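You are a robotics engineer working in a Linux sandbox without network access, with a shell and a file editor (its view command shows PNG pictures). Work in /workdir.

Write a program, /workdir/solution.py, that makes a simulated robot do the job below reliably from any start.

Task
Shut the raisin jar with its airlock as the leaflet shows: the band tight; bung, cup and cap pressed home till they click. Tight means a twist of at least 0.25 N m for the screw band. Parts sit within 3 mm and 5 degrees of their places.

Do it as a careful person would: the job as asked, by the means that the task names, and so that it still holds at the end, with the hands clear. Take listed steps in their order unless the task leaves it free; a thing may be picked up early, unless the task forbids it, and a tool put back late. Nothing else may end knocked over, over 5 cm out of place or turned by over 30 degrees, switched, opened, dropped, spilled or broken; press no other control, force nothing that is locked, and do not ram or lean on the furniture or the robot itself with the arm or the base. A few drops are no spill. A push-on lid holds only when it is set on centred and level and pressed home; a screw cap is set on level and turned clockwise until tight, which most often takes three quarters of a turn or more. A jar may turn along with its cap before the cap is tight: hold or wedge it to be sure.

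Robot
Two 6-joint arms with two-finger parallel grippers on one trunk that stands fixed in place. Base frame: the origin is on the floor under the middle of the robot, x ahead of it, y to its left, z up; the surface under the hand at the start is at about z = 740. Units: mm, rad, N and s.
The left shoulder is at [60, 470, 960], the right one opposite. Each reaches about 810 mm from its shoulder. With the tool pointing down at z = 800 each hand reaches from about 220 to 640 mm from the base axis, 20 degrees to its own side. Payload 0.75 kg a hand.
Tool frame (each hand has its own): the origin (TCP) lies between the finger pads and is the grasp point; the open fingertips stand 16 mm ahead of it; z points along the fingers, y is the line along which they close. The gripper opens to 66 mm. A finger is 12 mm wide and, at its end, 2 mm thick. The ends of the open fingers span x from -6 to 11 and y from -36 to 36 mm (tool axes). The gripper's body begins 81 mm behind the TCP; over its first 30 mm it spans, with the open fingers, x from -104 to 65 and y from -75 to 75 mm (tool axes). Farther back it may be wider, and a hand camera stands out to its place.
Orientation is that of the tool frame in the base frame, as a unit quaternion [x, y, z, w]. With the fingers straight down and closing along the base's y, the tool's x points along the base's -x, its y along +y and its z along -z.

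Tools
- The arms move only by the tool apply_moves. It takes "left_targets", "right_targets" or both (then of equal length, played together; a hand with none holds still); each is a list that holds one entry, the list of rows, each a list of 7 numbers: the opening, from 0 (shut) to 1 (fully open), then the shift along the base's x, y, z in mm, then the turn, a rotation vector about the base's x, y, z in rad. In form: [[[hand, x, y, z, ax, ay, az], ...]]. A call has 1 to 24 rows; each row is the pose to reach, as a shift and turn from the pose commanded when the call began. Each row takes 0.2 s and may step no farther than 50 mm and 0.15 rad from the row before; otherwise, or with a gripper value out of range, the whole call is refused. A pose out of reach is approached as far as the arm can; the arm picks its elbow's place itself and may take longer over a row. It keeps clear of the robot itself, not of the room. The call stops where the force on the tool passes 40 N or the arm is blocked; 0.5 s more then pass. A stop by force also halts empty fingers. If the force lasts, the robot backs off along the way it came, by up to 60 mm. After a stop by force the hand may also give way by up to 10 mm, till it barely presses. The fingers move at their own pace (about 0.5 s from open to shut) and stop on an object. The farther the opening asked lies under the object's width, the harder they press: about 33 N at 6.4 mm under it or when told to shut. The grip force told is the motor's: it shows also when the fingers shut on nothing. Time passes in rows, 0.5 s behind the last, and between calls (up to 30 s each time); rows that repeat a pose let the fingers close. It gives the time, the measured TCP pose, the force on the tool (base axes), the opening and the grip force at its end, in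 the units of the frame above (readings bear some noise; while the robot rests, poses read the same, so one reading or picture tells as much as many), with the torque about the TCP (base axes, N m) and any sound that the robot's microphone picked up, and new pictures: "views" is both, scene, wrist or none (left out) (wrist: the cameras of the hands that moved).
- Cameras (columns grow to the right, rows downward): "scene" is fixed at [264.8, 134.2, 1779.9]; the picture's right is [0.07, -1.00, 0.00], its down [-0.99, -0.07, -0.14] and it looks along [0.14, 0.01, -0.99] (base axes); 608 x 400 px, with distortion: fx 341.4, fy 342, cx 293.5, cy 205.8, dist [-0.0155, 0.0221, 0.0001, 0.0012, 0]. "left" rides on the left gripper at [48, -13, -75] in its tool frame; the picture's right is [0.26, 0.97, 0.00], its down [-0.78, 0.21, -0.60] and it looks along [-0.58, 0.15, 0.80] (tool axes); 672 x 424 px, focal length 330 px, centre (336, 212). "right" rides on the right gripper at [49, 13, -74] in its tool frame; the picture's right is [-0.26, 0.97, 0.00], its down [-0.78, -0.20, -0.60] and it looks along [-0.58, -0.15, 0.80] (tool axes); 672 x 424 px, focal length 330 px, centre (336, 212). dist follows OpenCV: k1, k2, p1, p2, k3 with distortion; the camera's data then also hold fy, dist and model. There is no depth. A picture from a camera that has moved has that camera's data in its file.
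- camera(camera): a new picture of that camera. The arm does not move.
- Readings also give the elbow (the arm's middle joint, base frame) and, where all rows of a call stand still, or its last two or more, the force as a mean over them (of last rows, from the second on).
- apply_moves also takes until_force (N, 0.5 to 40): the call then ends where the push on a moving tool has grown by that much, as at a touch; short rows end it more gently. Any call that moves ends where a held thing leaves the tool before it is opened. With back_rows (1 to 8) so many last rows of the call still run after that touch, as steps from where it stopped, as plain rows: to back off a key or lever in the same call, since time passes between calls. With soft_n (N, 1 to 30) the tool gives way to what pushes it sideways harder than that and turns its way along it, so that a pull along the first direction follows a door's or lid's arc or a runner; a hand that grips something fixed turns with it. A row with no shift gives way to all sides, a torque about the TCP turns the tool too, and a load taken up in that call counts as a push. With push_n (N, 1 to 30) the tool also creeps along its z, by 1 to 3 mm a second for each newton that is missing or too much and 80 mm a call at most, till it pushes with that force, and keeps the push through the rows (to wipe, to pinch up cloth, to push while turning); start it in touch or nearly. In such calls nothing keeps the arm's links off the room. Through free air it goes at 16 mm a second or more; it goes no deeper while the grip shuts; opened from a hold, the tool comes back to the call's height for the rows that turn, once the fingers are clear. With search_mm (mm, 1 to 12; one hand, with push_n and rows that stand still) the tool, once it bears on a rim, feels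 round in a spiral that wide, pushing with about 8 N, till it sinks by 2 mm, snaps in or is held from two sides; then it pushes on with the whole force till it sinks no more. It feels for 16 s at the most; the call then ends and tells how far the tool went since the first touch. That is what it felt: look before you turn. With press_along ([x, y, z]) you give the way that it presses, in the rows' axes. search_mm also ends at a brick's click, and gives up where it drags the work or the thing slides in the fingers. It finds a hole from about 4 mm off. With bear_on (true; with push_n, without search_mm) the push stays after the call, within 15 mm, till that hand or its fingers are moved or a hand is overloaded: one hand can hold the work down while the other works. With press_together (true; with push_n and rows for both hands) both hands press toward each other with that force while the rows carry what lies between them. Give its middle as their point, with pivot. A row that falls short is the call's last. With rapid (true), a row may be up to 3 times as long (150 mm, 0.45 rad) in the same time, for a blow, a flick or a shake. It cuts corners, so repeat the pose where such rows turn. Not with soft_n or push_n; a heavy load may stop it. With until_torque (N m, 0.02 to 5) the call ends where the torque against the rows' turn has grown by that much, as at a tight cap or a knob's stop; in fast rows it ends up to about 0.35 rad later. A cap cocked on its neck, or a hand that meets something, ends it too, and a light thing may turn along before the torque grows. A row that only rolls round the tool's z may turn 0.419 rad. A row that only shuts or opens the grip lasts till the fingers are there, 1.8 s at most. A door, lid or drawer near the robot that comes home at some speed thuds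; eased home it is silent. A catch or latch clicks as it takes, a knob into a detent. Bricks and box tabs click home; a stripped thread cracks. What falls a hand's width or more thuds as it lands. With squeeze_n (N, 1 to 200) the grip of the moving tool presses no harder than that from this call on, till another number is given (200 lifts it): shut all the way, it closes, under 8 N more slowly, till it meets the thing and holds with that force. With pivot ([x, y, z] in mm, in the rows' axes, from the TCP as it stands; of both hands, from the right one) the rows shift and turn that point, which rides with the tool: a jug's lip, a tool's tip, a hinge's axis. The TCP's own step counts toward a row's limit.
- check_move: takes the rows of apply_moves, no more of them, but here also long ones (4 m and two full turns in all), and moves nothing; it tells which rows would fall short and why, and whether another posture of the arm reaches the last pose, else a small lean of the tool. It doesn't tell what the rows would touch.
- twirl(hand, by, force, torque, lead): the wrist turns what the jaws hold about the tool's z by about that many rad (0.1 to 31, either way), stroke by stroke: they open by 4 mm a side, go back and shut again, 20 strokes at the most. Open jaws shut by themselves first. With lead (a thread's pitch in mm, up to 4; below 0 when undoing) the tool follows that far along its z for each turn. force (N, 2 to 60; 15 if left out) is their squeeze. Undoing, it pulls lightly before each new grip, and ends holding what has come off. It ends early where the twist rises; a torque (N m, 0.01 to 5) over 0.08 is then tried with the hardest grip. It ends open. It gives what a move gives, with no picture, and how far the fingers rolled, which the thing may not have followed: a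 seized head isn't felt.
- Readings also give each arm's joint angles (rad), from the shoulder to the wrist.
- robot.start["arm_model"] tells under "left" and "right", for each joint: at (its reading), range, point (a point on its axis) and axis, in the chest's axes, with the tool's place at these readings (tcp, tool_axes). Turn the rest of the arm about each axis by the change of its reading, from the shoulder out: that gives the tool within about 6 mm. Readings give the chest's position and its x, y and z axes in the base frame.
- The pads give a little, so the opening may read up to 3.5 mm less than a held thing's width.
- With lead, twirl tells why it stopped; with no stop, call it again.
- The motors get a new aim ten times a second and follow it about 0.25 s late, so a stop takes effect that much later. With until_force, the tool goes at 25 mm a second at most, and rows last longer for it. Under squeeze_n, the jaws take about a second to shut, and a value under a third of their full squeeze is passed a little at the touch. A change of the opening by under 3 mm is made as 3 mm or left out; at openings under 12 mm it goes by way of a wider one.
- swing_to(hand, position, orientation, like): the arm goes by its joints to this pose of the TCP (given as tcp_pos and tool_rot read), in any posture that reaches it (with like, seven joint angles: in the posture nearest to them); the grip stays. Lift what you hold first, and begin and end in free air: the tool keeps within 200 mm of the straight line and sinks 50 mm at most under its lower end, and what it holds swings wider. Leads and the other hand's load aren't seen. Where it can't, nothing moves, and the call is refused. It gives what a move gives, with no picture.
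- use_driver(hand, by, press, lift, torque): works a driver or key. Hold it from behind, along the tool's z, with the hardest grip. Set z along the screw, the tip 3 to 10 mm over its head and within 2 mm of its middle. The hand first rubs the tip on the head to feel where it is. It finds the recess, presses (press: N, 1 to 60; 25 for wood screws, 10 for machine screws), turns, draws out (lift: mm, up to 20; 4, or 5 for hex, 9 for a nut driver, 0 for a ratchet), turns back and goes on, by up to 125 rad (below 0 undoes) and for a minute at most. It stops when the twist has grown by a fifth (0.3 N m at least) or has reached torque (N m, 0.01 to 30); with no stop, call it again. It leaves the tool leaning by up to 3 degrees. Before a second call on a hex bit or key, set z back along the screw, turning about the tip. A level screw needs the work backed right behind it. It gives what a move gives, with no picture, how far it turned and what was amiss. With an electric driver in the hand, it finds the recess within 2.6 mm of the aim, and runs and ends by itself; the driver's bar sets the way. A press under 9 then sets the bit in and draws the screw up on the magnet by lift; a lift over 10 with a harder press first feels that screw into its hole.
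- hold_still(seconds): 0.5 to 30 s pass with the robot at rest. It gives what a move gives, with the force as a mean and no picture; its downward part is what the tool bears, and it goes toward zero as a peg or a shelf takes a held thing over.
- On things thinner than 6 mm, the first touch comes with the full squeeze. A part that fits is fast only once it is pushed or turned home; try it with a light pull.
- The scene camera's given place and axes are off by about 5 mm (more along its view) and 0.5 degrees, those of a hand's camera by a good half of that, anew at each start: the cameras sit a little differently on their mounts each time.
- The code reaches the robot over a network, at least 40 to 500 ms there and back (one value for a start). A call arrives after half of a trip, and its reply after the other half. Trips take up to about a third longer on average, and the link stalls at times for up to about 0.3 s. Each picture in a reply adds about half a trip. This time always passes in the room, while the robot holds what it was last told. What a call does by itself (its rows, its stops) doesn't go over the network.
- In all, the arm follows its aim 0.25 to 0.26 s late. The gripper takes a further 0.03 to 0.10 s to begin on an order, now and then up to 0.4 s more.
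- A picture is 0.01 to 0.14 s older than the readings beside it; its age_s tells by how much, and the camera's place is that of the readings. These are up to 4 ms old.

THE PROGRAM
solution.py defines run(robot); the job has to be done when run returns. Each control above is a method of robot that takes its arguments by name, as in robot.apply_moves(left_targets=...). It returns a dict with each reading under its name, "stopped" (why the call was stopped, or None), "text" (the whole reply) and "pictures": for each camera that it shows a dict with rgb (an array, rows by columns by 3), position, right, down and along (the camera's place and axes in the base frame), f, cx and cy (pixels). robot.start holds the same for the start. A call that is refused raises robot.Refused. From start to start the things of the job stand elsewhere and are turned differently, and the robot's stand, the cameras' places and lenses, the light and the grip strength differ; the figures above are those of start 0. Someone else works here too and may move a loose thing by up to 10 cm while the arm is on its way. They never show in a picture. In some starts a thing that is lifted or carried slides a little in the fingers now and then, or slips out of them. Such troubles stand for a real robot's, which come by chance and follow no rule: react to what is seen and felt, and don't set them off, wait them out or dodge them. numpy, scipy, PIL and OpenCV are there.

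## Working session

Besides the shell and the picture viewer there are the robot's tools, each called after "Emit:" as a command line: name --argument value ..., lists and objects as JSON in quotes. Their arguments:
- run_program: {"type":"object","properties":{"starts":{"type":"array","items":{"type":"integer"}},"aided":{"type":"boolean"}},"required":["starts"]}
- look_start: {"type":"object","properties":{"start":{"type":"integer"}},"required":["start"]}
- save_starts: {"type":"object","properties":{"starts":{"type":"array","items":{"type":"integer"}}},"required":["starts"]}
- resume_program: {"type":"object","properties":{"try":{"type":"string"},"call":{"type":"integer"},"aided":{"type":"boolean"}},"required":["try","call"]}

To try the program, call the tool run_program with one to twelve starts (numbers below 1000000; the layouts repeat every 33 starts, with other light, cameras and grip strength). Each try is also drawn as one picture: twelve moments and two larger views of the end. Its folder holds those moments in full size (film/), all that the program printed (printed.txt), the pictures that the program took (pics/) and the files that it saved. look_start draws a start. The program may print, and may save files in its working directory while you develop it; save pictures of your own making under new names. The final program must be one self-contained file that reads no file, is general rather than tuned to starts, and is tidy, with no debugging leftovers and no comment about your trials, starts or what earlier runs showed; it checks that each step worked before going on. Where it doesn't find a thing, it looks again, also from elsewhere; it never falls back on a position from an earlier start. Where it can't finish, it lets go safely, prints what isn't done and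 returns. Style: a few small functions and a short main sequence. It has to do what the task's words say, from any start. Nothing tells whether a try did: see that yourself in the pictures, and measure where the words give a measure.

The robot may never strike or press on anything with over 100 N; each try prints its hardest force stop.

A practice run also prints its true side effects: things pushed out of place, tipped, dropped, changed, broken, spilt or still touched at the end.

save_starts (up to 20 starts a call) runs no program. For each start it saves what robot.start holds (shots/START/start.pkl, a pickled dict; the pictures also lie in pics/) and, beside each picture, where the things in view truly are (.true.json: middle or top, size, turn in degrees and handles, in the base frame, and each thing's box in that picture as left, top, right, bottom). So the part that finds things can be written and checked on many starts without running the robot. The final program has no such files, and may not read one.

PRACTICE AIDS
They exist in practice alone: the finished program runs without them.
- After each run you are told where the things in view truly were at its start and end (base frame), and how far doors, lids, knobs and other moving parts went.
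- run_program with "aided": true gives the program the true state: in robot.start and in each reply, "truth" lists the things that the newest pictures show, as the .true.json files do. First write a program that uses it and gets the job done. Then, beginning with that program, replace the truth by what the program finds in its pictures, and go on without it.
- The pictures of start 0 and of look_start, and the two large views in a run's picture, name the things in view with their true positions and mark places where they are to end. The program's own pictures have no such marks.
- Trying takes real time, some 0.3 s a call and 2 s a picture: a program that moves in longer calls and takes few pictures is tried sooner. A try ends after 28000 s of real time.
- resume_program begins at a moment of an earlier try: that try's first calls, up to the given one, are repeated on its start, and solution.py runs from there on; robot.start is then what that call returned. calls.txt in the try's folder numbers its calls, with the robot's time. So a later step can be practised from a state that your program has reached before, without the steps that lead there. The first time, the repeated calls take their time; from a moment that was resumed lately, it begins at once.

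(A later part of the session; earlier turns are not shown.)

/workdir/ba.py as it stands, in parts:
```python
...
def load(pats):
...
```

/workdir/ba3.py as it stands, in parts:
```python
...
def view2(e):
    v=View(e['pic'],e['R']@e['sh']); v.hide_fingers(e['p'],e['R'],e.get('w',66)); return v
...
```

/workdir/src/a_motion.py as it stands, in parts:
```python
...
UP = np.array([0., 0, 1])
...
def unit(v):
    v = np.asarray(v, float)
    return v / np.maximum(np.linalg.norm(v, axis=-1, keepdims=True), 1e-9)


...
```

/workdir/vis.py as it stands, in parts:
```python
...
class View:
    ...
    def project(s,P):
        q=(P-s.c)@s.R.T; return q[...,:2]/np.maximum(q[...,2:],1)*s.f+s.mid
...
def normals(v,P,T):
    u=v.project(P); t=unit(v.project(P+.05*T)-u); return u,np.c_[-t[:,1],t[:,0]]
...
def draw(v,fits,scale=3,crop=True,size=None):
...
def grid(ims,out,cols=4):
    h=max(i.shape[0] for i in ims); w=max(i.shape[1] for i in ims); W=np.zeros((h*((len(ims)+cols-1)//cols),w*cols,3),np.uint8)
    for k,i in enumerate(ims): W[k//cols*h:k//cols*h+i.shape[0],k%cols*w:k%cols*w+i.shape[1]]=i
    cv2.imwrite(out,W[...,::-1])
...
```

```bash
cd /workdir; cat src/dev.py src/e2lib.py src/e4.py vis.py
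```

```text
import pickle, sys, time
sys.path.insert(0, '/workdir')
from vis import View, fit, mount_shift, NAME, outline, hidden
from ba import toolpose
np.set_printoptions(precision=1, suppress=True, linewidth=200)
SHAPE = {
 'weight': [(0, 20.8, .5, 10.4), (0, 7.8, 11, 22.5)],
 'seal': [(19.4, 22.1, .7, 6), (19.06, 26.7, 6.05, 9.35)],
 'disc': [(8.6, 18.5, .6, 6), (8, 26.9, 6.1, 9.07), (9.07, 13.05, 9.2, 21.1)],
 'band': [(28, 30.4, -.3, 18), (19.8, 30.13, 17.8, 21.04)],
 'bung': [(4.3, 7.65, 1.2, 10.5), (5.47, 12.85, 10.67, 19.34)],
 'bell': [(0, 9.55, .35, 29.5)], 'cap': [(0, 19.16, .33, 11.8)], 'block': [(4.14, 23.9, .37, 20)]}
LOG = []; OUT = open('out.txt', 'w'); TRUTH = {}; SHIFT = {}
def say(*a): print(*a, file=OUT, flush=True)
def save(): pickle.dump(LOG, open('log.pkl', 'wb'))
def truth(r):
    for t in r.get('truth', []): TRUTH[t['name']] = t
def where(n):
    t = TRUTH[NAME[n]]; return np.array([*t['centre'][:2], t['foot_top_z'][0]])
def tr(n):
    t = TRUTH[NAME[n]]; return f"{n} {t['centre']} {t['foot_top_z']} yaw {t['yaw']} tilt {t['tilt']}"
def look(arm, tag=''):
    r = arm.robot.camera(camera=arm.side); truth(r); pic = r['pictures'][arm.side]; p, R = toolpose(pic, arm.side)
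    if arm.side not in SHIFT: SHIFT[arm.side] = mount_shift(View(pic), p, R, arm.width)[0]
    v = View(pic, R @ SHIFT[arm.side]); v.hide_fingers(p, R, arm.width)
    LOG.append(dict(tag=tag, h=arm.side, pic=pic, p=p, R=R, sh=SHIFT[arm.side], w=arm.width, truth=r.get('truth'), fits=[]))
    return v
def see(v, n, pos, axis=UP, **k):
    f = fit(v, SHAPE[n], pos, axis, **k) or (pos, axis, 0, 0); LOG[-1]['fits'].append((n, f)); say('  fit', LOG[-1]['tag'], n, f[0], np.degrees(f[1][:2]), round(f[2], 2), f[3], '|', tr(n) if NAME[n] in TRUTH else '')
    return f[:2]
def told(arm, what=''):
    r = arm.reply; txt = r['text'].split('\n')
    say(what, 't', r['time_s'], 'pos', arm.pos, 'aim', arm.aim[0], 'F', arm.force, 'T', r[arm.side + '_torque'], 'w', arm.width, 'g', r[arm.side + '_grip_force'], 'stopped', r['stopped'], {k: v for k, v in r.items() if not k.startswith(('left', 'right', 'chest')) and k not in ('time_s', 'text', 'stopped', 'truth', 'pictures')})
def park(arm): s = 1 if arm.side == 'left' else -1; arm.swing(np.array([300., 560 * s, 1040]), tool_rot(.3 * s, .3))

RAD = dict(weight=(21, 24), seal=(27, 10), disc=(27, 21), band=(31, 21), bung=(13, 19), bell=(10, 30), cap=(20, 12), block=(24, 20), cup=(40, 32))
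TOP = [858.]
def posts(skip):
    j = where('jar')
    return np.array([[*where(n)[:2], r, 740 + h] for n, (r, h) in RAD.items() if n != skip and NAME[n] in TRUTH and where(n)[2] < 760] + [[*j[:2], 40, 835], [*j[:2], 31, min(TOP[0], 870)], [*j[:2], 20, TOP[0]]])


def travel(a, p, R):
    z = TOP[0] + 70
    A = raised(a.side, *a.aim, max(z, a.aim[0][2])); B = raised(a.side, p, R, max(z, p[2]))
    a.follow([A] + sweep(a.side, A, B))


def choose(a, n, height, width):
    pos = where(n); best = None; O = posts(n); P = hand_points(width)
    for tilt in np.radians([0, 8, 16, 24, 32, 40, -8, -16, -24]):
        for d in np.radians(np.arange(-165, 166, 15)):
            R = tool_rot(bearing(a.side, pos) + d, tilt); p = pos + UP * height - R @ [2, 0, 14]
            if reachable(a.side, p, R) and reachable(a.side, p + UP * 60, R):
                c = clearance(a.side, p, R, P, O)
                cost = abs(tilt) * (10 if tilt > 0 else 20) + abs(d) * .3 + max(0, 14 - c) ** 2 * .1
                if best is None or cost < best[0]: best = cost, d, tilt, c
    say('choose', n, best); return bearing(a.side, pos) + best[1], best[2]


def pick(a, n, height, squeeze, x=2., open_to=66, y=0):
    look(a, 'pre'); pos = where(n); hd, tilt = choose(a, n, height, open_to); R = tool_rot(hd, tilt); axis = UP; G = np.array([x, y, 14])
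    a.jaws(open_to); tcp = pos + UP * height - R @ G
    travel(a, tcp + UP * 50, R)
    a.settle(tcp + UP * 50, R, 2, 2); v = look(a, n + ' far')
    if np.linalg.norm(pos - where(n)) > 10: return pick(a, n, height, squeeze, x, open_to, y)
    pos, axis = see(v, n, pos, lean=.01); Rg = between(UP, axis) @ R
    for k in range(3):
        tcp = pos + axis * height - Rg @ G
        a.settle(tcp + UP * (RAD[n][1] - height + 10), Rg); told(a, 'hover'); pos, ax2 = see(look(a, n + ' near'), n, pos, axis, reach=5, depth=4)
        err = pos + axis * height - a.rot @ G - a.pos; say('err', err)
        if np.linalg.norm(err[:2]) < 1: break
    a.shift(err, step=8); told(a, 'down'); see(look(a, n + ' down'), n, pos, axis, reach=4, depth=3)
    rel = a.rot.T @ (pos - a.pos), a.rot.T @ axis
    a.jaws(0, squeeze_n=squeeze); told(a, 'shut')
    a.shift(UP * 70, step=20); told(a, 'lift')
    pos, axis = see(look(a, n + ' held'), n, a.pos + a.rot @ rel[0], a.rot @ rel[1], reach=4, depth=3)
    rel2 = a.rot.T @ (pos - a.pos), a.rot.T @ axis; say('rel', rel[0], np.degrees(rel[1]), rel2[0], np.degrees(rel2[1]))
    return rel2, tilt


def over(a, n, held, z, clears=(40, 20, 10, 10), under=None):
    rel, tilt = held
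    jar = where('jar'); R = tool_rot(bearing(a.side, jar), tilt); off = np.zeros(3)
    travel(a, np.r_[jar[:2], z + 60] - R @ rel[0], R)
    for c in clears:
        goal = np.r_[where('jar')[:2], z + c]
        a.settle(goal + off - R @ rel[0], R); told(a, 'over'); v = look(a, n + ' over')
        pos, ax = see(v, n, a.pos + a.rot @ rel[0], a.rot @ rel[1], reach=3, depth=2); say(tr('jar'))
        if under:
            v.solids = [(SHAPE[n], pos, ax)]; see(v, under, where(under) + off, reach=4, depth=2)
        off = pos - where(n); off[2] = 0
    return np.r_[where('jar')[:2], z] + off - pos


def run(robot):
    try: main(robot)
    finally: save()


def leave(a, n, width):
    a.jaws(width); a.shift(UP * 55, step=10); told(a, 'out'); see(look(a, n + ' left'), n, where(n)); say(tr('jar'))


import os
START = int(os.getcwd().split('start')[-1])
def upto_band(a, b):
    truth(a.robot.start); park(b)
    jar = where('jar'); hd = bearing('left', jar); R = tool_rot(hd, .25)
    travel(a, jar + [0, 0, 170], R); look(a, 'jar'); jar = where('jar')
    a.settle(jar + [0, 0, 150], R); a.shift(-UP * 28, step=8)
    a.jaws(0); a.shift(UP * 30, step=6); a.shift(np.array([-70, 10, 0]), step=10)
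    a.shift(-UP * 40, step=5, until_force=6); a.jaws(66); a.shift(UP * 60); look(a, 'jar'); say(tr('jar'))
    for z in (985, 950, 915): a.settle(np.r_[where('jar')[:2], z], tool_rot(hd), 3, 1); look(a, 'jar')
    held = pick(a, 'weight', 16, 20, open_to=40)
    d = over(a, 'weight', held, 858, clears=(20, 10, 10))
    a.shift(d - UP * 30, step=4, until_force=5); told(a, 'in'); leave(a, 'weight', 22)
    held = pick(a, 'seal', 4.5, 15, open_to=24, y=-23)
    d = over(a, 'seal', held, 858, under='weight', clears=(20, 10, 10))
    a.shift(d - UP * 8, step=3, until_force=4); told(a, 'in'); look(a, 'seal in'); say(tr('seal'), tr('jar')); leave(a, 'seal', 15)
    held = pick(a, 'disc', 14, 20, open_to=46)
    d = over(a, 'disc', held, 861.5, under='seal', clears=(20, 10, 10))
    a.shift(d - UP * 8, step=3, until_force=4); told(a, 'in'); look(a, 'disc in'); say(tr('disc'), tr('jar')); leave(a, 'disc', 40)
    TOP[0] = 878
    rel, tilt = pick(a, 'band', 9, 25)
    spot = np.array([330., 240, 740]); R = tool_rot(bearing('left', spot), tilt); p = spot - R @ rel[0]
    travel(a, p + UP * 40, R); a.settle(p + UP * 12, R, 2); a.shift(-UP * 16, step=3, until_force=4); told(a, 'down'); leave(a, 'band', 66)
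    held = pick(a, 'band', 9, 200, x=0)
    d = over(a, 'band', held, 864.5, under='disc', clears=(20, 10, 10))
    a.shift(d - UP * 14, step=3, until_force=5); told(a, 'in'); look(a, 'band in'); say(tr('band'), tr('jar'))

def strokes(a, **how):
    for stroke in range(3):
        for k in range(3 if stroke == 0 else 6):
            p, R = a.aim
            a.play([(p, R @ rz(.22 * i)) for i in range(1, 5)], until_torque=.4, **how); told(a, 'turn'); look(a, 'turn'); say(a.reply['left_joint angles'][-1], tr('band'), tr('jar'))
            if a.reply['stopped']: return
        a.jaws(66); told(a, 'open'); look(a, 'open'); say(tr('band'), tr('jar'))
        p, R = a.aim
        a.play([(p, R @ rz(-.4 * i)) for i in range(1, 14)]); told(a, 'back'); look(a, 'back'); say(tr('band'), tr('jar'))
        a.jaws(0); told(a, 'shut')

def main(robot):
    a, b = Arm(robot, 'left'), Arm(robot, 'right'); upto_band(a, b); say('=== BAND')
    if START == 0: strokes(a, push_n=10)
    if START == 33:
        for _ in range(3):
            r = a.note(robot.twirl(hand='left', by=6, force=25, torque=.35, lead=3)); a.aim = a.pos, a.rot; a.opening = a.width / 66; told(a, 'twirl'); look(a, 'twirl'); say(tr('band'), tr('jar'))
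    if START == 66: strokes(a, push_n=20)
    if START == 99: strokes(a)
    leave(a, 'band', 66)
import numpy as np, cv2
from scipy.spatial.transform import Rotation as Rot
UP=np.array([0.,0,1])
def unit(v): v=np.asarray(v,float); return v/np.linalg.norm(v,axis=-1,keepdims=True)
SHAPE={
 'weight':[(0,21,0,11),(0,8,11,23.5)],
 'seal':[(19,22,0,6),(19,27,6,9.5)],
 'disc':[(8,17.5,0,6),(8,27,6,9),(8.5,12.5,9,21)],
 'band':[(28,31,0,18),(20,31,18,21)],
 'bung':[(4,8,0,11),(5,12.5,11,19)],
 'bell':[(0,10,0,30)],
 'cap':[(0,19.5,0,12)],
 'block':[(4.5,24,0,20)],
 'cup':[(0,4,0,12),(0,6,12,20),(0,16,26,48),(0,16,48,76)],
 'jar':[(0,40,0,88),(23,26.5,98,118)],
}
NAME={'weight':'stoneware weight','seal':'jar seal','disc':'lid disc','band':'screw band','bung':'bored bung','bell':'airlock bell','cap':'vent cap','block':'airlock block','cup':'airlock cup','jar':'raisin jar'}
FINGER=np.array([[7.5,0,16],[-2.2,0,16],[-22.2,5.5,-41],[7.5,2.6,16],[15.2,18,-21],[34,5.5,-41],[34,30,-41],[-22,30,-41],[10,8,-55]])
class View:
    def __init__(s,pic,shift=np.zeros(3)):
        s.rgb=pic['rgb']; s.R=np.array([pic['right'],pic['down'],pic['along']]); s.c=np.array(pic['position'])+shift
        u,_,vt=np.linalg.svd(s.R); s.R=u@vt
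        s.f=pic['f']; s.mid=np.array([pic['cx'],pic['cy']])-.5
        s.log=cv2.GaussianBlur(np.log(s.rgb.astype(np.float32)+20),(0,0),.8)
        gx=cv2.Sobel(s.log,-1,1,0,scale=1/8); gy=cv2.Sobel(s.log,-1,0,1,scale=1/8)
        s.J=cv2.GaussianBlur(np.dstack([(gx*gx-gy*gy).sum(2),(2*gx*gy).sum(2)]),(0,0),.8)
        s.free=np.zeros(s.rgb.shape[:2],np.uint8); s.free[4:-4,4:-4]=1; s.solids=[]
    def project(s,P):
        q=(P-s.c)@s.R.T; return q[...,:2]/np.maximum(q[...,2:],1)*s.f+s.mid
    def ray(s,u): u=np.asarray(u,float); return unit(np.concatenate([(u-s.mid)/s.f,np.ones(u.shape[:-1]+(1,))],-1)@s.R)
    def hide_fingers(s,p,R,w):
        for sg in (1,-1):
            P=(FINGER+[0,w/2,0])*[1,sg,1]
            for idx in ([0,1,2,3,4,5,7],[2,4,5,6,7,8]):
                hull=cv2.convexHull(np.int32(s.project(P[idx]@R.T+p)))
                cv2.fillConvexPoly(s.free,hull,0); cv2.polylines(s.free,[hull],True,0,7)
    def at(s,img,u):
        u=np.rint(u).astype(int); return img[np.clip(u[...,1],0,img.shape[0]-1),np.clip(u[...,0],0,img.shape[1]-1)]
def hidden(P,c,shape,pos,axis,grow=-.15):
    """which points the tubes hide from c"""
    z0=(c-pos)@axis; dz=(P-c)@axis; dz=np.where(abs(dz)<1e-6,1e-6,dz)
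    a=c-pos-z0*axis; d=P-c-dz[:,None]*axis
    near=-(d@a)/np.maximum((d*d).sum(1),1e-9); out=np.zeros(len(P),bool)
    rad=lambda t:np.linalg.norm(a+d*t[:,None],axis=1)
    for ri,ro,lo,hi in shape:
        t0,t1=np.sort([(lo-grow-z0)/dz,(hi+grow-z0)/dz],0); t0=np.maximum(t0,0); t1=np.minimum(t1,1)
        out|=(t0<t1)&(rad(np.clip(near,t0,t1))<ro+grow)&(np.maximum(rad(t0),rad(t1))>ri-grow)
    return out
def outline(v,shape,pos,axis,gap=1.6,ids=False):
    """visible edge points of a round part and their tangents"""
    e1=v.c-pos; e1=e1-(e1@axis)*axis; dist=np.linalg.norm(e1); e1/=dist; e2=np.cross(axis,e1); P=[];T=[];I=[]
    for k,(ri,ro,lo,hi) in enumerate(shape):
        for j,(r,z) in enumerate(((ro,hi),(ro,lo),(ri,hi))):
            if r>0:
                a=np.linspace(0,2*np.pi,int(6.3*r/gap),endpoint=False)[:,None]
                P.append(pos+z*axis+r*(np.cos(a)*e1+np.sin(a)*e2)); T.append(np.cos(a)*e2-np.sin(a)*e1); I+=[k*10+j]*len(a)
        if dist>ro*1.2:
            z=np.arange(lo+gap,hi-gap/2,gap*1.5)[:,None]; c=ro/dist
            for sg in (1,-1):
                P.append(pos+z*axis+ro*(c*e1+sg*np.sqrt(1-c*c)*e2)); T.append(np.tile(axis,(len(z),1))); I+=[k*10+3]*len(z)
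    P=np.vstack(P);T=np.vstack(T);I=np.array(I)
    keep=~hidden(P,v.c,shape,pos,axis)&(v.at(v.free,v.project(P))>0)
    for o in v.solids: keep&=~hidden(P,v.c,*o,grow=1.)
    return (P[keep],T[keep],I[keep]) if ids else (P[keep],T[keep])
def normals(v,P,T):
    u=v.project(P); t=unit(v.project(P+.05*T)-u); return u,np.c_[-t[:,1],t[:,0]]
def strength(v,u,n):
    j=v.at(v.J,u); e=np.sqrt(np.maximum(j[...,0]*(n[:,0]**2-n[:,1]**2)+j[...,1]*2*n[:,0]*n[:,1],0))
    return e/(e+.03)*v.at(v.free,u)
def slide(v,P,T,reach,depth):
    """the shift that lays the points best on edges"""
    u,n=normals(v,P,T); mid=P.mean(0); ray=unit(mid-v.c); px=np.linalg.norm(mid-v.c)/v.f
    k=int(reach/px/2); g=np.stack(np.meshgrid(*[np.arange(-k,k+1)*2]*2),-1).reshape(-1,1,2); best=(-1,None)
    for dz in np.arange(-int(depth/(8*px)),int(depth/(8*px))+1)*8*px:
        sc=strength(v,v.project(P+dz*ray)+g,n).mean(1); i=sc.argmax()
        if sc[i]>best[0]:
            m=mid+dz*ray; best=(sc[i],v.c+v.ray(v.project(m)+g[i,0])*np.linalg.norm(m-v.c)-mid)
    return best[1]
def nearest_edge(v,u,n,k):
    o=np.arange(-2*k-1,2*k+1.1,.5); G=(u[:,None]+n[:,None]*o[:,None]).astype(np.float32)
    c=cv2.remap(v.log,G[...,0],G[...,1],cv2.INTER_LINEAR,borderMode=cv2.BORDER_REPLICATE)
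    e=np.linalg.norm(c[:,2:]-c[:,:-2],axis=2); o=o[1:-1]
    a,b,c=e[:,:-2],e[:,1:-1],e[:,2:]; o=o[1:-1]
    i=(((b>=a)&(b>=c))*b/(b+.05)*np.exp(-.5*(o/k)**2)).argmax(1); r=np.arange(len(u)); a,b,c=a[r,i],b[r,i],c[r,i]
    return o[i]+.25*np.clip((a-c)/(a-2*b+c-1e-9),-1,1), b*b/(b*b+.03**2)
def fit(v,shape,pos,axis=UP,reach=15,depth=12,lean=.05,ret=False):
    pos=np.array(pos,float); ax0=axis=unit(axis); P,T=outline(v,shape,pos,axis,2.5)
    if len(P)<15: return None
    if reach: pos=pos+slide(v,P,T,reach,depth)
    for k in (4,3,2.5,2,2,1.5,1.5,1.2,1.2):
        P,T=outline(v,shape,pos,axis)
        if len(P)<15: return None
        u,n=normals(v,P,T); d,w=nearest_edge(v,u,n,k); mid=P.mean(0)
        dP=[np.tile(e,(len(P),1)) for e in np.eye(3)]+[np.cross(e,P-mid) for e in np.eye(3)]
        J=np.array([((v.project(P+1e-3*m)-u)*n).sum(1)*1e3 for m in dP]).T
        W=np.diag([1e-3]*3+[1/lean**2]*3); x0=np.r_[0,0,0,np.cross(axis,ax0)]; x=np.zeros(6)
        for _ in range(4):
            ww=w/(1+((d-J@x)/(k/2.5))**2)**2
            H=J.T@(J*ww[:,None])+W; x=np.linalg.solve(H,J.T@(ww*d)+W@x0)
        R=Rot.from_rotvec(x[3:]); pos=mid+x[:3]+R.apply(pos-mid); axis=R.apply(axis)
    return pos,axis,ww.mean(),len(P)
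def draw(v,fits,scale=3,crop=True,size=None):
    im=cv2.resize(v.rgb,None,fx=scale,fy=scale,interpolation=cv2.INTER_CUBIC); U=[]
    for shape,pos,axis in fits:
        P,T=outline(v,shape,pos,axis,2.2); u=(v.project(P)+.5)*scale-.5; U.append(u)
        for q in u: cv2.circle(im,tuple(np.int32(q*16)),16,(255,0,255),-1,cv2.LINE_AA,4)
    if crop and len(np.vstack(U)):
        U=np.vstack(U); c=(U.min(0)+U.max(0))/2; h=max(np.ptp(U,axis=0))/2*1.15+20
        im=cv2.getRectSubPix(im,(int(2*h),int(2*h)),tuple(map(float,c)))
    if size: im=cv2.resize(im,(size,size),interpolation=cv2.INTER_AREA)
    return im[::-1,::-1]
def grid(ims,out,cols=4):
    h=max(i.shape[0] for i in ims); w=max(i.shape[1] for i in ims); W=np.zeros((h*((len(ims)+cols-1)//cols),w*cols,3),np.uint8)
    for k,i in enumerate(ims): W[k//cols*h:k//cols*h+i.shape[0],k%cols*w:k%cols*w+i.shape[1]]=i
    cv2.imwrite(out,W[...,::-1])
def finger_edges(p,R,w):
    P=[];T=[]
    for sg in (1,-1):
        F=((FINGER+[0,w/2,0])*[1,sg,1])@R.T+p
        for a,b,t in ((0,1,np.linspace(.2,.8,10)),(1,2,np.linspace(.04,.9,30)),(3,4,np.linspace(.05,.6,20))):
            P.append(F[a]+(F[b]-F[a])*t[:,None]); T.append(np.tile(unit(F[b]-F[a]),(len(t),1)))
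    return np.vstack(P),np.vstack(T)
def mount_shift(v,p,R,w):
    """how far the camera sits from its given place, in tool axes"""
    P,T=finger_edges(p,R,w); s=slide(v,P,T,9,9)
    for k in (4,3,2,2,1.5,1.2,1.2):
        u,n=normals(v,P+s,T); d,w=nearest_edge(v,u,n,k); w=w*v.at(v.free,u)
        J=np.array([((v.project(P+s+1e-3*m)-u)*n).sum(1)*1e3 for m in np.eye(3)]).T; x=np.zeros(3)
        for _ in range(4):
            ww=w/(1+((d-J@x)/(k/2.5))**2)**2; x=np.linalg.solve(J.T@(J*ww[:,None]),J.T@(ww*d))
        s=s+x
    return -R.T@s,ww.mean()
```

```bash
cd /workdir; cat ba.py ba3.py t5.py lay.py show.py; ls shots/0 shots/0/pics; cat shots/0/pics/*scene*.true.json | head -c 3500; cat runs/014_start33/calls.txt | tail -40
```

```text
from vis import *; import pickle,glob,sys
import vis
MOUNT={h:(np.array([48.4,s*12.8,-74.8]),np.array([[-s*.2565,.9666,0],[-.7755,-s*.206,-.5968],[-.5769,-s*.1528,.8024]])) for h,s in (('left',-1),('right',1))}
def toolpose(pic,h):
    R=np.array([pic['right'],pic['down'],pic['along']]).T@MOUNT[h][1]; return pic['position']-R@MOUNT[h][0],R
def load(pats):
    out=[]
    for f in sorted(sum([glob.glob(p) for p in pats],[])):
        L=[e for e in pickle.load(open(f,'rb')) if e['cam']!='scene']; sh={}
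        for h in MOUNT:
            a=[mount_shift(View(e['r']['pictures'][h]),*toolpose(e['r']['pictures'][h],h),66)[0] for e in L if e['cam']==h][:5]
            if a: sh[h]=np.median(a,0); print(f,h,sh[h].round(2),np.std(a,0).round(2))
        for e in L:
            h=e['cam']; pic=e['r']['pictures'][h]; p,R=toolpose(pic,h)
            T={t['name']:t for t in e['r']['truth']}
            out.append(dict(f=f,h=h,pic=pic,p=p,R=R,sh=sh[h],tag={b:a for a,b in NAME.items()}.get(e['tag'],e['tag']),T={n:T[NAME[n]] for n in NAME if NAME[n] in T}))
    return out
def view(e):
    v=View(e['pic'],e['R']@e['sh']); v.hide_fingers(e['p'],e['R'],66); return v
if __name__=='__main__':
    D=load(['runs/005_*/log.pkl','runs/007_*/log.pkl']); pickle.dump(D,open('tmp/D.pkl','wb')); print(len(D))
"""true camera poses for logged pictures, from the parts lying on the table"""
from ba import *
D2,SH=pickle.load(open('tmp/D2.pkl','rb'))
def truepose(e,v):
    T=e['T']; O=[(n,np.array([*T[n]['centre'][:2],740.])) for n in SH if n in T and T[n]['foot_top_z'][0]==740 and T[n]['tilt']==0 and np.linalg.norm(np.array(T[n]['centre'])-v.c)<400]
    v.solids=[([(0,41,0,118)],np.array([*T['jar']['centre'][:2],740.]),UP)] if 'jar' in T else []
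    PT=[outline(v,SH[n],c,UP,2.5) for n,c in O]
    if sum(len(p[0])>25 for p in PT)<3: return False
    P=np.vstack([p[0] for p in PT]);Tn=np.vstack([p[1] for p in PT]); u,n=normals(v,P,Tn); rng=np.random.default_rng(0); x=np.zeros(6)
    for sc in (1,.6,.35,.2,.1):
        X=x+rng.normal(size=(1500,6))*np.array([4,4,4,.025,.025,.015])*sc; X[0]=x
        Q=P+X[:,None,:3]+np.cross(X[:,None,3:],P-e['p']); x=X[strength(v,v.project(Q),n).mean(1).argmax()]
    def move(x): Rm=Rot.from_rotvec(x[3:]).as_matrix(); v.c=Rm.T@(v.c-e['p']-x[:3])+e['p']; v.R=v.R@Rm
    move(x)
    for k in (4,3,3,2,2,1.5,1.5):
        u,n=normals(v,P,Tn); d,w=nearest_edge(v,u,n,k); w=w/(1+(d/(k/2.5))**2)**2
        J=np.array([((v.project(P+1e-3*m)-u)*n).sum(1)*1e3 for m in list(np.eye(3))+[np.cross(a,P-e['p']) for a in np.eye(3)]]).T
        move(np.linalg.solve(J.T@(J*w[:,None])+np.diag([.01]*3+[50]*3),J.T@(w*d)))
    e['c'],e['Rc'],e['q']=v.c,v.R,w.mean(); return True
def entries(pats,tag='.'):
    import re
    for f in sorted(sum([glob.glob(p) for p in pats],[])):
        for e in pickle.load(open(f,'rb')):
            if e['h']!='scene' and re.search(tag,e['tag']):
                T={t['name']:t for t in e['truth'] or []}; e['T']={n:T[NAME[n]] for n in NAME if NAME[n] in T}; e['f']=f; yield e
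def view2(e):
    v=View(e['pic'],e['R']@e['sh']); v.hide_fingers(e['p'],e['R'],e.get('w',66)); return v
if __name__=='__main__':
    out=[e for e in entries(['runs/009*/log.pkl','runs/014*/log.pkl'],'^jar|weight over') if 'jar' in e['T'] and e['T']['jar']['foot_top_z'][0]==740 and truepose(e,view2(e))]
    out+=[e for e in D2 if 'jar' in e['T']]; pickle.dump(out,open('tmp/DJ.pkl','wb')); print(len(out),np.round([e['q'] for e in out[:40]],2))
from ba3 import *
D=pickle.load(open('tmp/DJ.pkl','rb')); rs=np.arange(0,46,.25); zs=np.arange(125,60,-.25); acc=np.zeros((3,len(zs),len(rs))); N=0
for e in D:
    v=view2(e); v.c=e['c']; v.R=e['Rc']; c=np.array([*e['T']['jar']['centre'][:2],740.]); u=v.project(c+UP*110); d=v.c-c-UP*118
    if e['q']<.4 or 'weight' in e['tag'] or not(60<u[0]<610 and 50<u[1]<370) or np.linalg.norm(d)>230 or not v.at(v.free,u): continue
    N+=1; e1=unit(d*[1,1,0]); e2=np.cross(UP,e1)
    for k,ang in enumerate((np.linspace(-.7,.7,21),np.r_[np.linspace(1.2,1.9,10),-np.linspace(1.2,1.9,10)],np.pi+np.linspace(-.7,.7,21))):
        a=ang[:,None]; dr=np.cos(a)*e1+np.sin(a)*e2; P=c+zs[:,None,None,None]*UP+rs[None,:,None,None]*dr; _,n=normals(v,c+UP*110+25*dr,np.cross(UP,dr))
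        acc[k]+=strength(v,v.project(P),n).mean(-1)
print(N); im=np.hstack(list(acc/N)); im=np.uint8(np.clip((im-.1)/.4,0,1)*255); im=cv2.applyColorMap(cv2.resize(im,None,fx=3,fy=3),cv2.COLORMAP_INFERNO)
for z in range(65,125,5): cv2.putText(im,str(z),(0,int((125-z)*12)+4),0,.4,(255,255,255)); im[int((125-z)*12),::8]=255
for k in range(3):
    for r in range(5,46,5): x=k*len(rs)*3+r*12; cv2.putText(im,str(r),(x,12),0,.4,(255,255,255)); im[::8,x]=255
cv2.imwrite('tmp/s.png',im)
import json,glob,numpy as np
from vis import NAME
def layout(s):
    T={}
    for f in glob.glob(f'shots/{s}/pics/*.true.json'):
        for t in json.load(open(f))['things']: T[t['name']]=t
    return T
if __name__=='__main__':
    import matplotlib; matplotlib.use('Agg'); import matplotlib.pyplot as plt
"""show.py run tagregex [cols scale] : contact sheet of logged wrist pictures"""
import sys,pickle,re,cv2,numpy as np
from vis import grid
L=pickle.load(open(f'runs/{sys.argv[1]}/log.pkl','rb')); cols=int(sys.argv[3]) if len(sys.argv)>3 else 3; sc=float(sys.argv[4]) if len(sys.argv)>4 else .75
ims=[]
for i,e in enumerate(L):
    if re.search(sys.argv[2],f"{i} {e['tag']}"):
        im=e['pic']['rgb']; im=im if e['h']=='scene' else im[::-1,::-1]; im=cv2.resize(im,None,fx=sc,fy=sc,interpolation=cv2.INTER_AREA if sc<1 else cv2.INTER_CUBIC)
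        cv2.putText(im,f"{i} {e['tag']}",(3,14),0,.5,(255,255,0)); ims.append(im)
grid(ims,'tmp/s.png',cols)
shots/0:
pics
start.pkl

shots/0/pics:
000_left.json
000_left.png
000_left.true.json
000_right.json
000_right.png
000_right.true.json
000_scene.json
000_scene.png
000_scene.true.json
{"time_s": 0.0, "things": [{"name": "raisin jar", "centre": [509.0, 94.0, 799.0], "size": [80.0, 80.0, 118.0], "yaw": 101.0, "tilt": 0, "foot_top_z": [740.0, 858.0], "box": [303, 155, 331, 187]}, {"name": "stoneware weight", "centre": [362.0, 124.0, 752.0], "size": [42.0, 42.0, 24.0], "yaw": -160.0, "tilt": 0, "foot_top_z": [740.0, 763.0], "box": [295, 214, 309, 228]}, {"name": "jar seal", "centre": [485.0, 224.0, 745.0], "size": [54.0, 54.0, 10.0], "yaw": 19.0, "tilt": 0, "foot_top_z": [740.0, 749.0], "box": [264, 170, 282, 187]}, {"name": "lid disc", "centre": [282.0, 154.0, 750.0], "size": [54.0, 54.0, 21.0], "yaw": -154.0, "tilt": 0, "foot_top_z": [740.0, 761.0], "box": [281, 238, 299, 255]}, {"name": "airlock bell", "centre": [602.0, 130.0, 755.0], "size": [20.0, 20.0, 30.0], "yaw": 21.0, "tilt": 0, "foot_top_z": [740.0, 770.0], "box": [303, 140, 309, 148]}, {"name": "screw band", "centre": [438.0, -36.0, 750.0], "size": [62.0, 62.0, 21.0], "yaw": -87.0, "tilt": 0, "foot_top_z": [740.0, 761.0], "box": [345, 190, 367, 211]}, {"name": "bored bung", "centre": [283.0, 54.0, 749.0], "size": [26.0, 25.0, 19.0], "yaw": -125.0, "tilt": 0, "foot_top_z": [740.0, 759.0], "box": [319, 244, 328, 253]}, {"name": "airlock cup", "centre": [618.0, -35.0, 756.0], "size": [32.0, 32.0, 76.0], "yaw": -40.0, "tilt": 90, "foot_top_z": [740.0, 772.0], "box": [348, 134, 369, 155]}, {"name": "vent cap", "centre": [349.0, 0.0, 746.0], "size": [39.0, 39.0, 12.0], "yaw": 78.0, "tilt": 0, "foot_top_z": [740.0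, 752.0], "box": [336, 222, 349, 235]}, {"name": "airlock block", "centre": [540.0, -70.0, 750.0], "size": [48.0, 48.0, 20.0], "yaw": -90.0, "tilt": 0, "foot_top_z": [740.0, 760.0], "box": [360, 160, 377, 177]}, {"name": "dried starter pack", "centre": [335.0, 375.0, 748.0], "size": [70.0, 45.0, 17.0], "yaw": -4.0, "tilt": 0, "foot_top_z": [740.0, 757.0], "box": [222, 219, 228, 236]}, {"name": "salt pack", "centre": [445.0, 375.0, 748.0], "size": [65.0, 40.0, 17.0], "yaw": 5.0, "tilt": 0, "foot_top_z": [740.0, 757.0]}, {"name": "malt tin", "centre": [545.0, 380.0, 748.0], "size": [46.0, 46.0, 17.0], "yaw": -90.0, "tilt": 0, "foot_top_z": [740.0, 757.0], "box": [217, 148, 225, 164]}, {"name": "brown mailer right inner wall", "centre": [401.0, 479.0, 741.0], "handles": [[401.0, 457.0, 741.0]], "moves": "turns", "axis": [-1.0, 0.0, 0.0], "pivot": [401.0, 509.0, 741.0], "now": -0.0, "shut_open": [90.0, 0.0], "box": [177, 183, 200, 215]}, {"name": "brown mailer right wall top", "centre": [401.0, 512.0, 741.0], "moves": "turns", "axis": [-1.0, 0.0, 0.0], "pivot": [401.0, 516.0, 741.0], "now": -0.0, "shut_open": [90.0, 0.0], "box": [175, 183, 181, 214]}]}152 170.9 s camera
153 171.8 s apply_moves
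154 173.8 s apply_moves
155 175.9 s apply_moves
156 177.2 s apply_moves
157 177.3 s camera
158 178.7 s apply_moves
159 178.8 s camera
160 180.2 s apply_moves
161 181.5 s apply_moves
162 183.0 s apply_moves
163 183.0 s camera
164 184.3 s apply_moves
165 184.3 s camera
166 185.8 s apply_moves
167 187.2 s apply_moves
168 187.2 s camera
169 190.7 s apply_moves
170 192.0 s apply_moves
171 193.4 s apply_moves
172 194.7 s apply_moves
173 194.8 s camera
174 196.2 s apply_moves
175 197.5 s apply_moves
176 197.6 s camera
177 199.0 s apply_moves
178 200.4 s apply_moves
179 201.7 s apply_moves
180 201.8 s camera
181 204.5 s apply_moves
182 204.6 s camera
183 259.6 s twirl
184 259.6 s camera
185 319.2 s twirl
186 319.3 s camera
187 321.4 s twirl
188 321.4 s camera
189 322.8 s apply_moves
190 324.6 s apply_moves
191 324.6 s camera
```

View /workdir/start0/pics/000_scene.png

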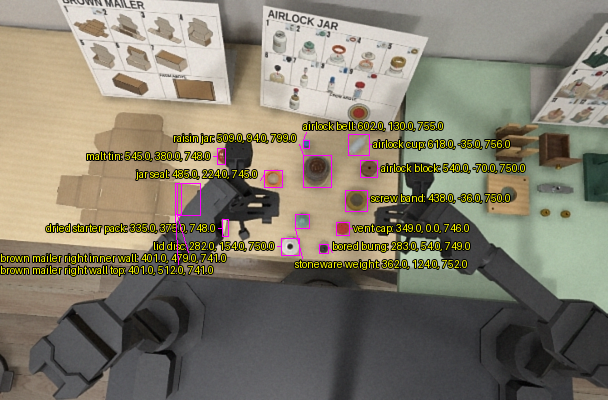

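```bash
cd /workdir; cat > t6.py <<'E'
from ba3 import *
D=pickle.load(open('tmp/DJ.pkl','rb')); ims=[]
for e in D:
    v=view2(e); v.c=e['c']; v.R=e['Rc']; c=np.array([*e['T']['jar']['centre'][:2],740.]); u=v.project(c+UP*110); d=v.c-c-UP*118
    if e['q']<.4 or 'weight' in e['tag'] or not(60<u[0]<610 and 50<u[1]<370) or np.linalg.norm(d)>230 or not v.at(v.free,u): continue
    im=draw(v,[([(23,26.5,117,118)],c,UP)],3,crop=False)[::-1,::-1]; s=int(330/np.linalg.norm(d)*55*3)
    im=cv2.getRectSubPix(np.ascontiguousarray(im),(2*s,2*s),tuple(map(float,u*3))); im=cv2.resize(im,(400,400),interpolation=cv2.INTER_AREA)[::-1,::-1].copy(); cv2.putText(im,f"{np.linalg.norm(d):.0f}",(3,14),0,.5,(255,255,0)); ims.append(im)
print(len(ims)); grid(ims[::max(1,len(ims)//12)][:12],'tmp/s.png',4)
E
python3 t6.py
```

```text
37
```

View /workdir/tmp/s.png

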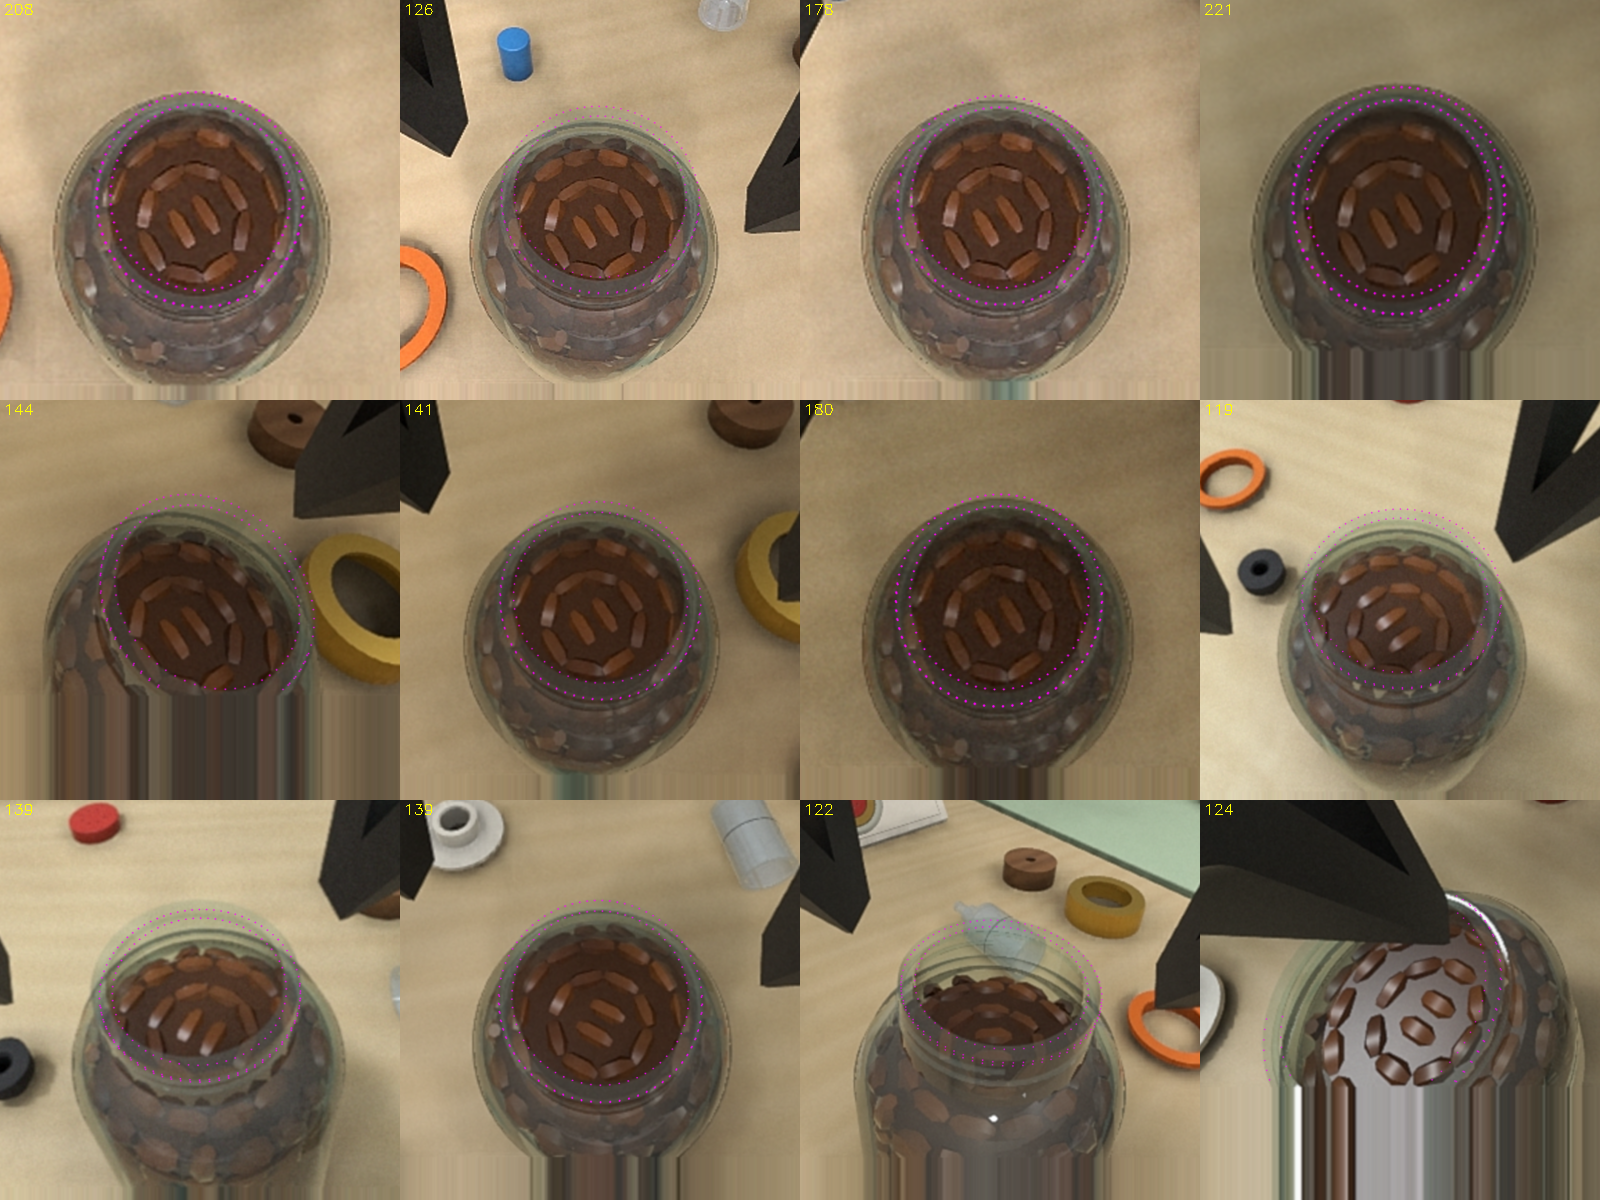

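```bash
cd /workdir; cat > t5.py <<'E'
from ba3 import *
D=pickle.load(open('tmp/DJ.pkl','rb')); rs=np.arange(10,46,.2); zs=np.arange(125,70,-.2); acc=np.zeros((3,len(zs),len(rs))); N=0
for e in D:
    v=view2(e); v.c=e['c']; v.R=e['Rc']; c=np.array([*e['T']['jar']['centre'][:2],740.]); u=v.project(c+UP*110); d=v.c-c-UP*118
    if e['q']<.4 or 'weight' in e['tag'] or not(60<u[0]<610 and 50<u[1]<370) or np.linalg.norm(d)>230 or not v.at(v.free,u): continue
    N+=1; e1=unit(d*[1,1,0]); e2=np.cross(UP,e1)
    g=np.dstack([cv2.Sobel(v.log,-1,1,0,scale=1/8),cv2.Sobel(v.log,-1,0,1,scale=1/8)])
    for k,ang in enumerate((np.linspace(-.7,.7,21),np.r_[np.linspace(1.2,1.9,10),-np.linspace(1.2,1.9,10)],np.pi+np.linspace(-.7,.7,21))):
        a=ang[:,None]; dr=np.cos(a)*e1+np.sin(a)*e2; P=c+zs[:,None,None,None]*UP+rs[None,:,None,None]*dr; _,n=normals(v,c+UP*110+25*dr,np.cross(UP,dr))
        G=v.at(g,v.project(P)); s=(G[...,:3]*n[:,:1]+G[...,3:]*n[:,1:]).mean(-1)
        acc[k]+=(s/(abs(s)+.02)).mean(-1)
print(N); im=np.hstack(list(acc/N)); im=np.uint8(np.clip(im/1.0+.5,0,1)*255); im=cv2.applyColorMap(cv2.resize(im,None,fx=3,fy=3),cv2.COLORMAP_JET)
for z in range(75,125,5): cv2.putText(im,str(z),(0,int((125-z)*15)+4),0,.4,(0,0,0)); im[int((125-z)*15),::8]=0
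for k in range(3):
    for r in range(15,46,5): x=k*len(rs)*3+(r-10)*15; cv2.putText(im,str(r),(x,12),0,.4,(0,0,0)); im[::8,x]=0
cv2.imwrite('tmp/s.png',im)
E
python3 t5.py
```

```text
37
```

View /workdir/tmp/s.png

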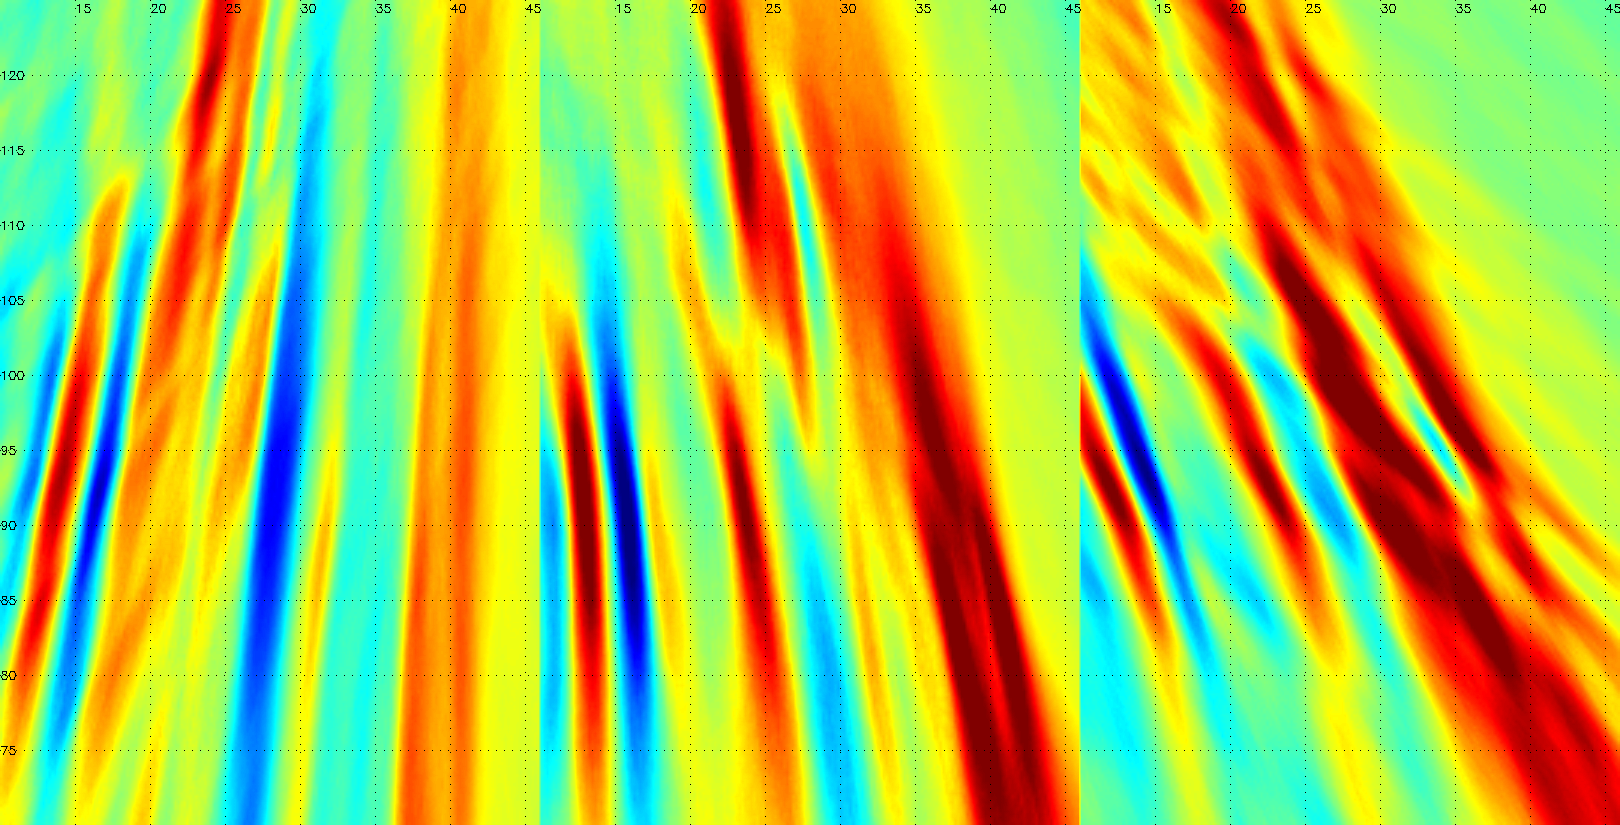

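```bash
cd /workdir; cat > t7.py <<'E'
from ba3 import *
from scipy.optimize import minimize
D=pickle.load(open('tmp/DJ.pkl','rb')); V=[]
for e in D:
    v=view2(e); v.c=e['c']; v.R=e['Rc']; c=np.array([*e['T']['jar']['centre'][:2],740.]); u=v.project(c+UP*110); d=v.c-c-UP*118
    if e['q']<.4 or 'weight' in e['tag'] or not(60<u[0]<610 and 50<u[1]<370) or np.linalg.norm(d)>230 or not v.at(v.free,u): continue
    v.g=np.dstack([cv2.Sobel(v.log.mean(2),-1,1,0,scale=1/8),cv2.Sobel(v.log.mean(2),-1,0,1,scale=1/8)]); V.append((v,c))
# for every view and azimuth: the outermost strong dark->light edge, as a line in the (r,z) plane
L=[]
for v,c in V:
    d=v.c-c; Dd=np.hypot(*d[:2]); H=d[2]; e1=unit(d*[1,1,0]); e2=np.cross(UP,e1)
    prof=np.array([(40,60),(40,86),(39.3,89.5),(37,94.3),(33,97.5)])
    for a in np.linspace(-np.pi,np.pi,90,endpoint=False):
        dr=np.cos(a)*e1+np.sin(a)*e2; k=(prof[:,0]-Dd*np.cos(a))/(H-prof[:,1]); i=k.argmax()
        if i==0: continue
        rr=prof[i,0]+np.arange(-5,5,.1); P=c+prof[i,1]*UP+rr[:,None]*dr; u,n=normals(v,P,np.tile(np.cross(UP,dr),(len(rr),1)))
        if not v.at(v.free,u).all(): continue
        G=cv2.remap(v.g,u[None,:,0].astype('f'),u[None,:,1].astype('f'),cv2.INTER_LINEAR)[0]; s=(G*n).sum(1); s=s*np.sign(((u[-1]-u[0])@n[0]))
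        L.append((k[i],rr-(prof[i,1]-90)*-k[i],s/(abs(s)+.03)))
ks=np.arange(0,1.2,.1); xs=np.arange(33,48,.25)
for k0 in ks:
    S=[np.interp(xs,x,s,np.nan,np.nan) for k,x,s in L if k0<=k<k0+.1]
    if len(S)>10:
        m=np.nanmean(S,0); m=np.nan_to_num(m); pk=[(xs[i],round(m[i],2)) for i in range(1,len(m)-1) if m[i]>m[i-1] and m[i]>=m[i+1] and m[i]>.15]; print(round(k0+.05,2),len(S),[(float(a),float(b)) for a,b in pk])
E
python3 t7.py 2>/dev/null
```

```text
0.05 331 [(37.25, 0.56), (40.25, 0.58)]
0.15 318 [(36.75, 0.6), (39.75, 0.59)]
0.25 313 [(35.75, 0.56), (37.75, 0.5), (39.0, 0.6)]
0.35 361 [(35.25, 0.51), (38.25, 0.66)]
0.45 315 [(34.25, 0.5), (38.0, 0.6)]
0.55 261 [(34.25, 0.55), (38.75, 0.52)]
0.65 205 [(35.0, 0.45), (39.75, 0.5)]
0.75 89 [(35.25, 0.38), (38.75, 0.22), (40.25, 0.27), (42.25, 0.36), (45.25, 0.15)]
0.85 69 [(36.75, 0.56), (42.25, 0.42)]
0.95 23 [(36.0, 0.79), (41.0, 0.72), (46.0, 0.46)]
1.05 24 [(36.5, 0.78), (41.5, 0.72)]
1.15 42 [(36.75, 0.83), (42.5, 0.69)]
```

```bash
cd /workdir; python3 show.py 014_start33 'weight over|seal over|disc over|band over' 4 .6
```

```text
(no output)
```

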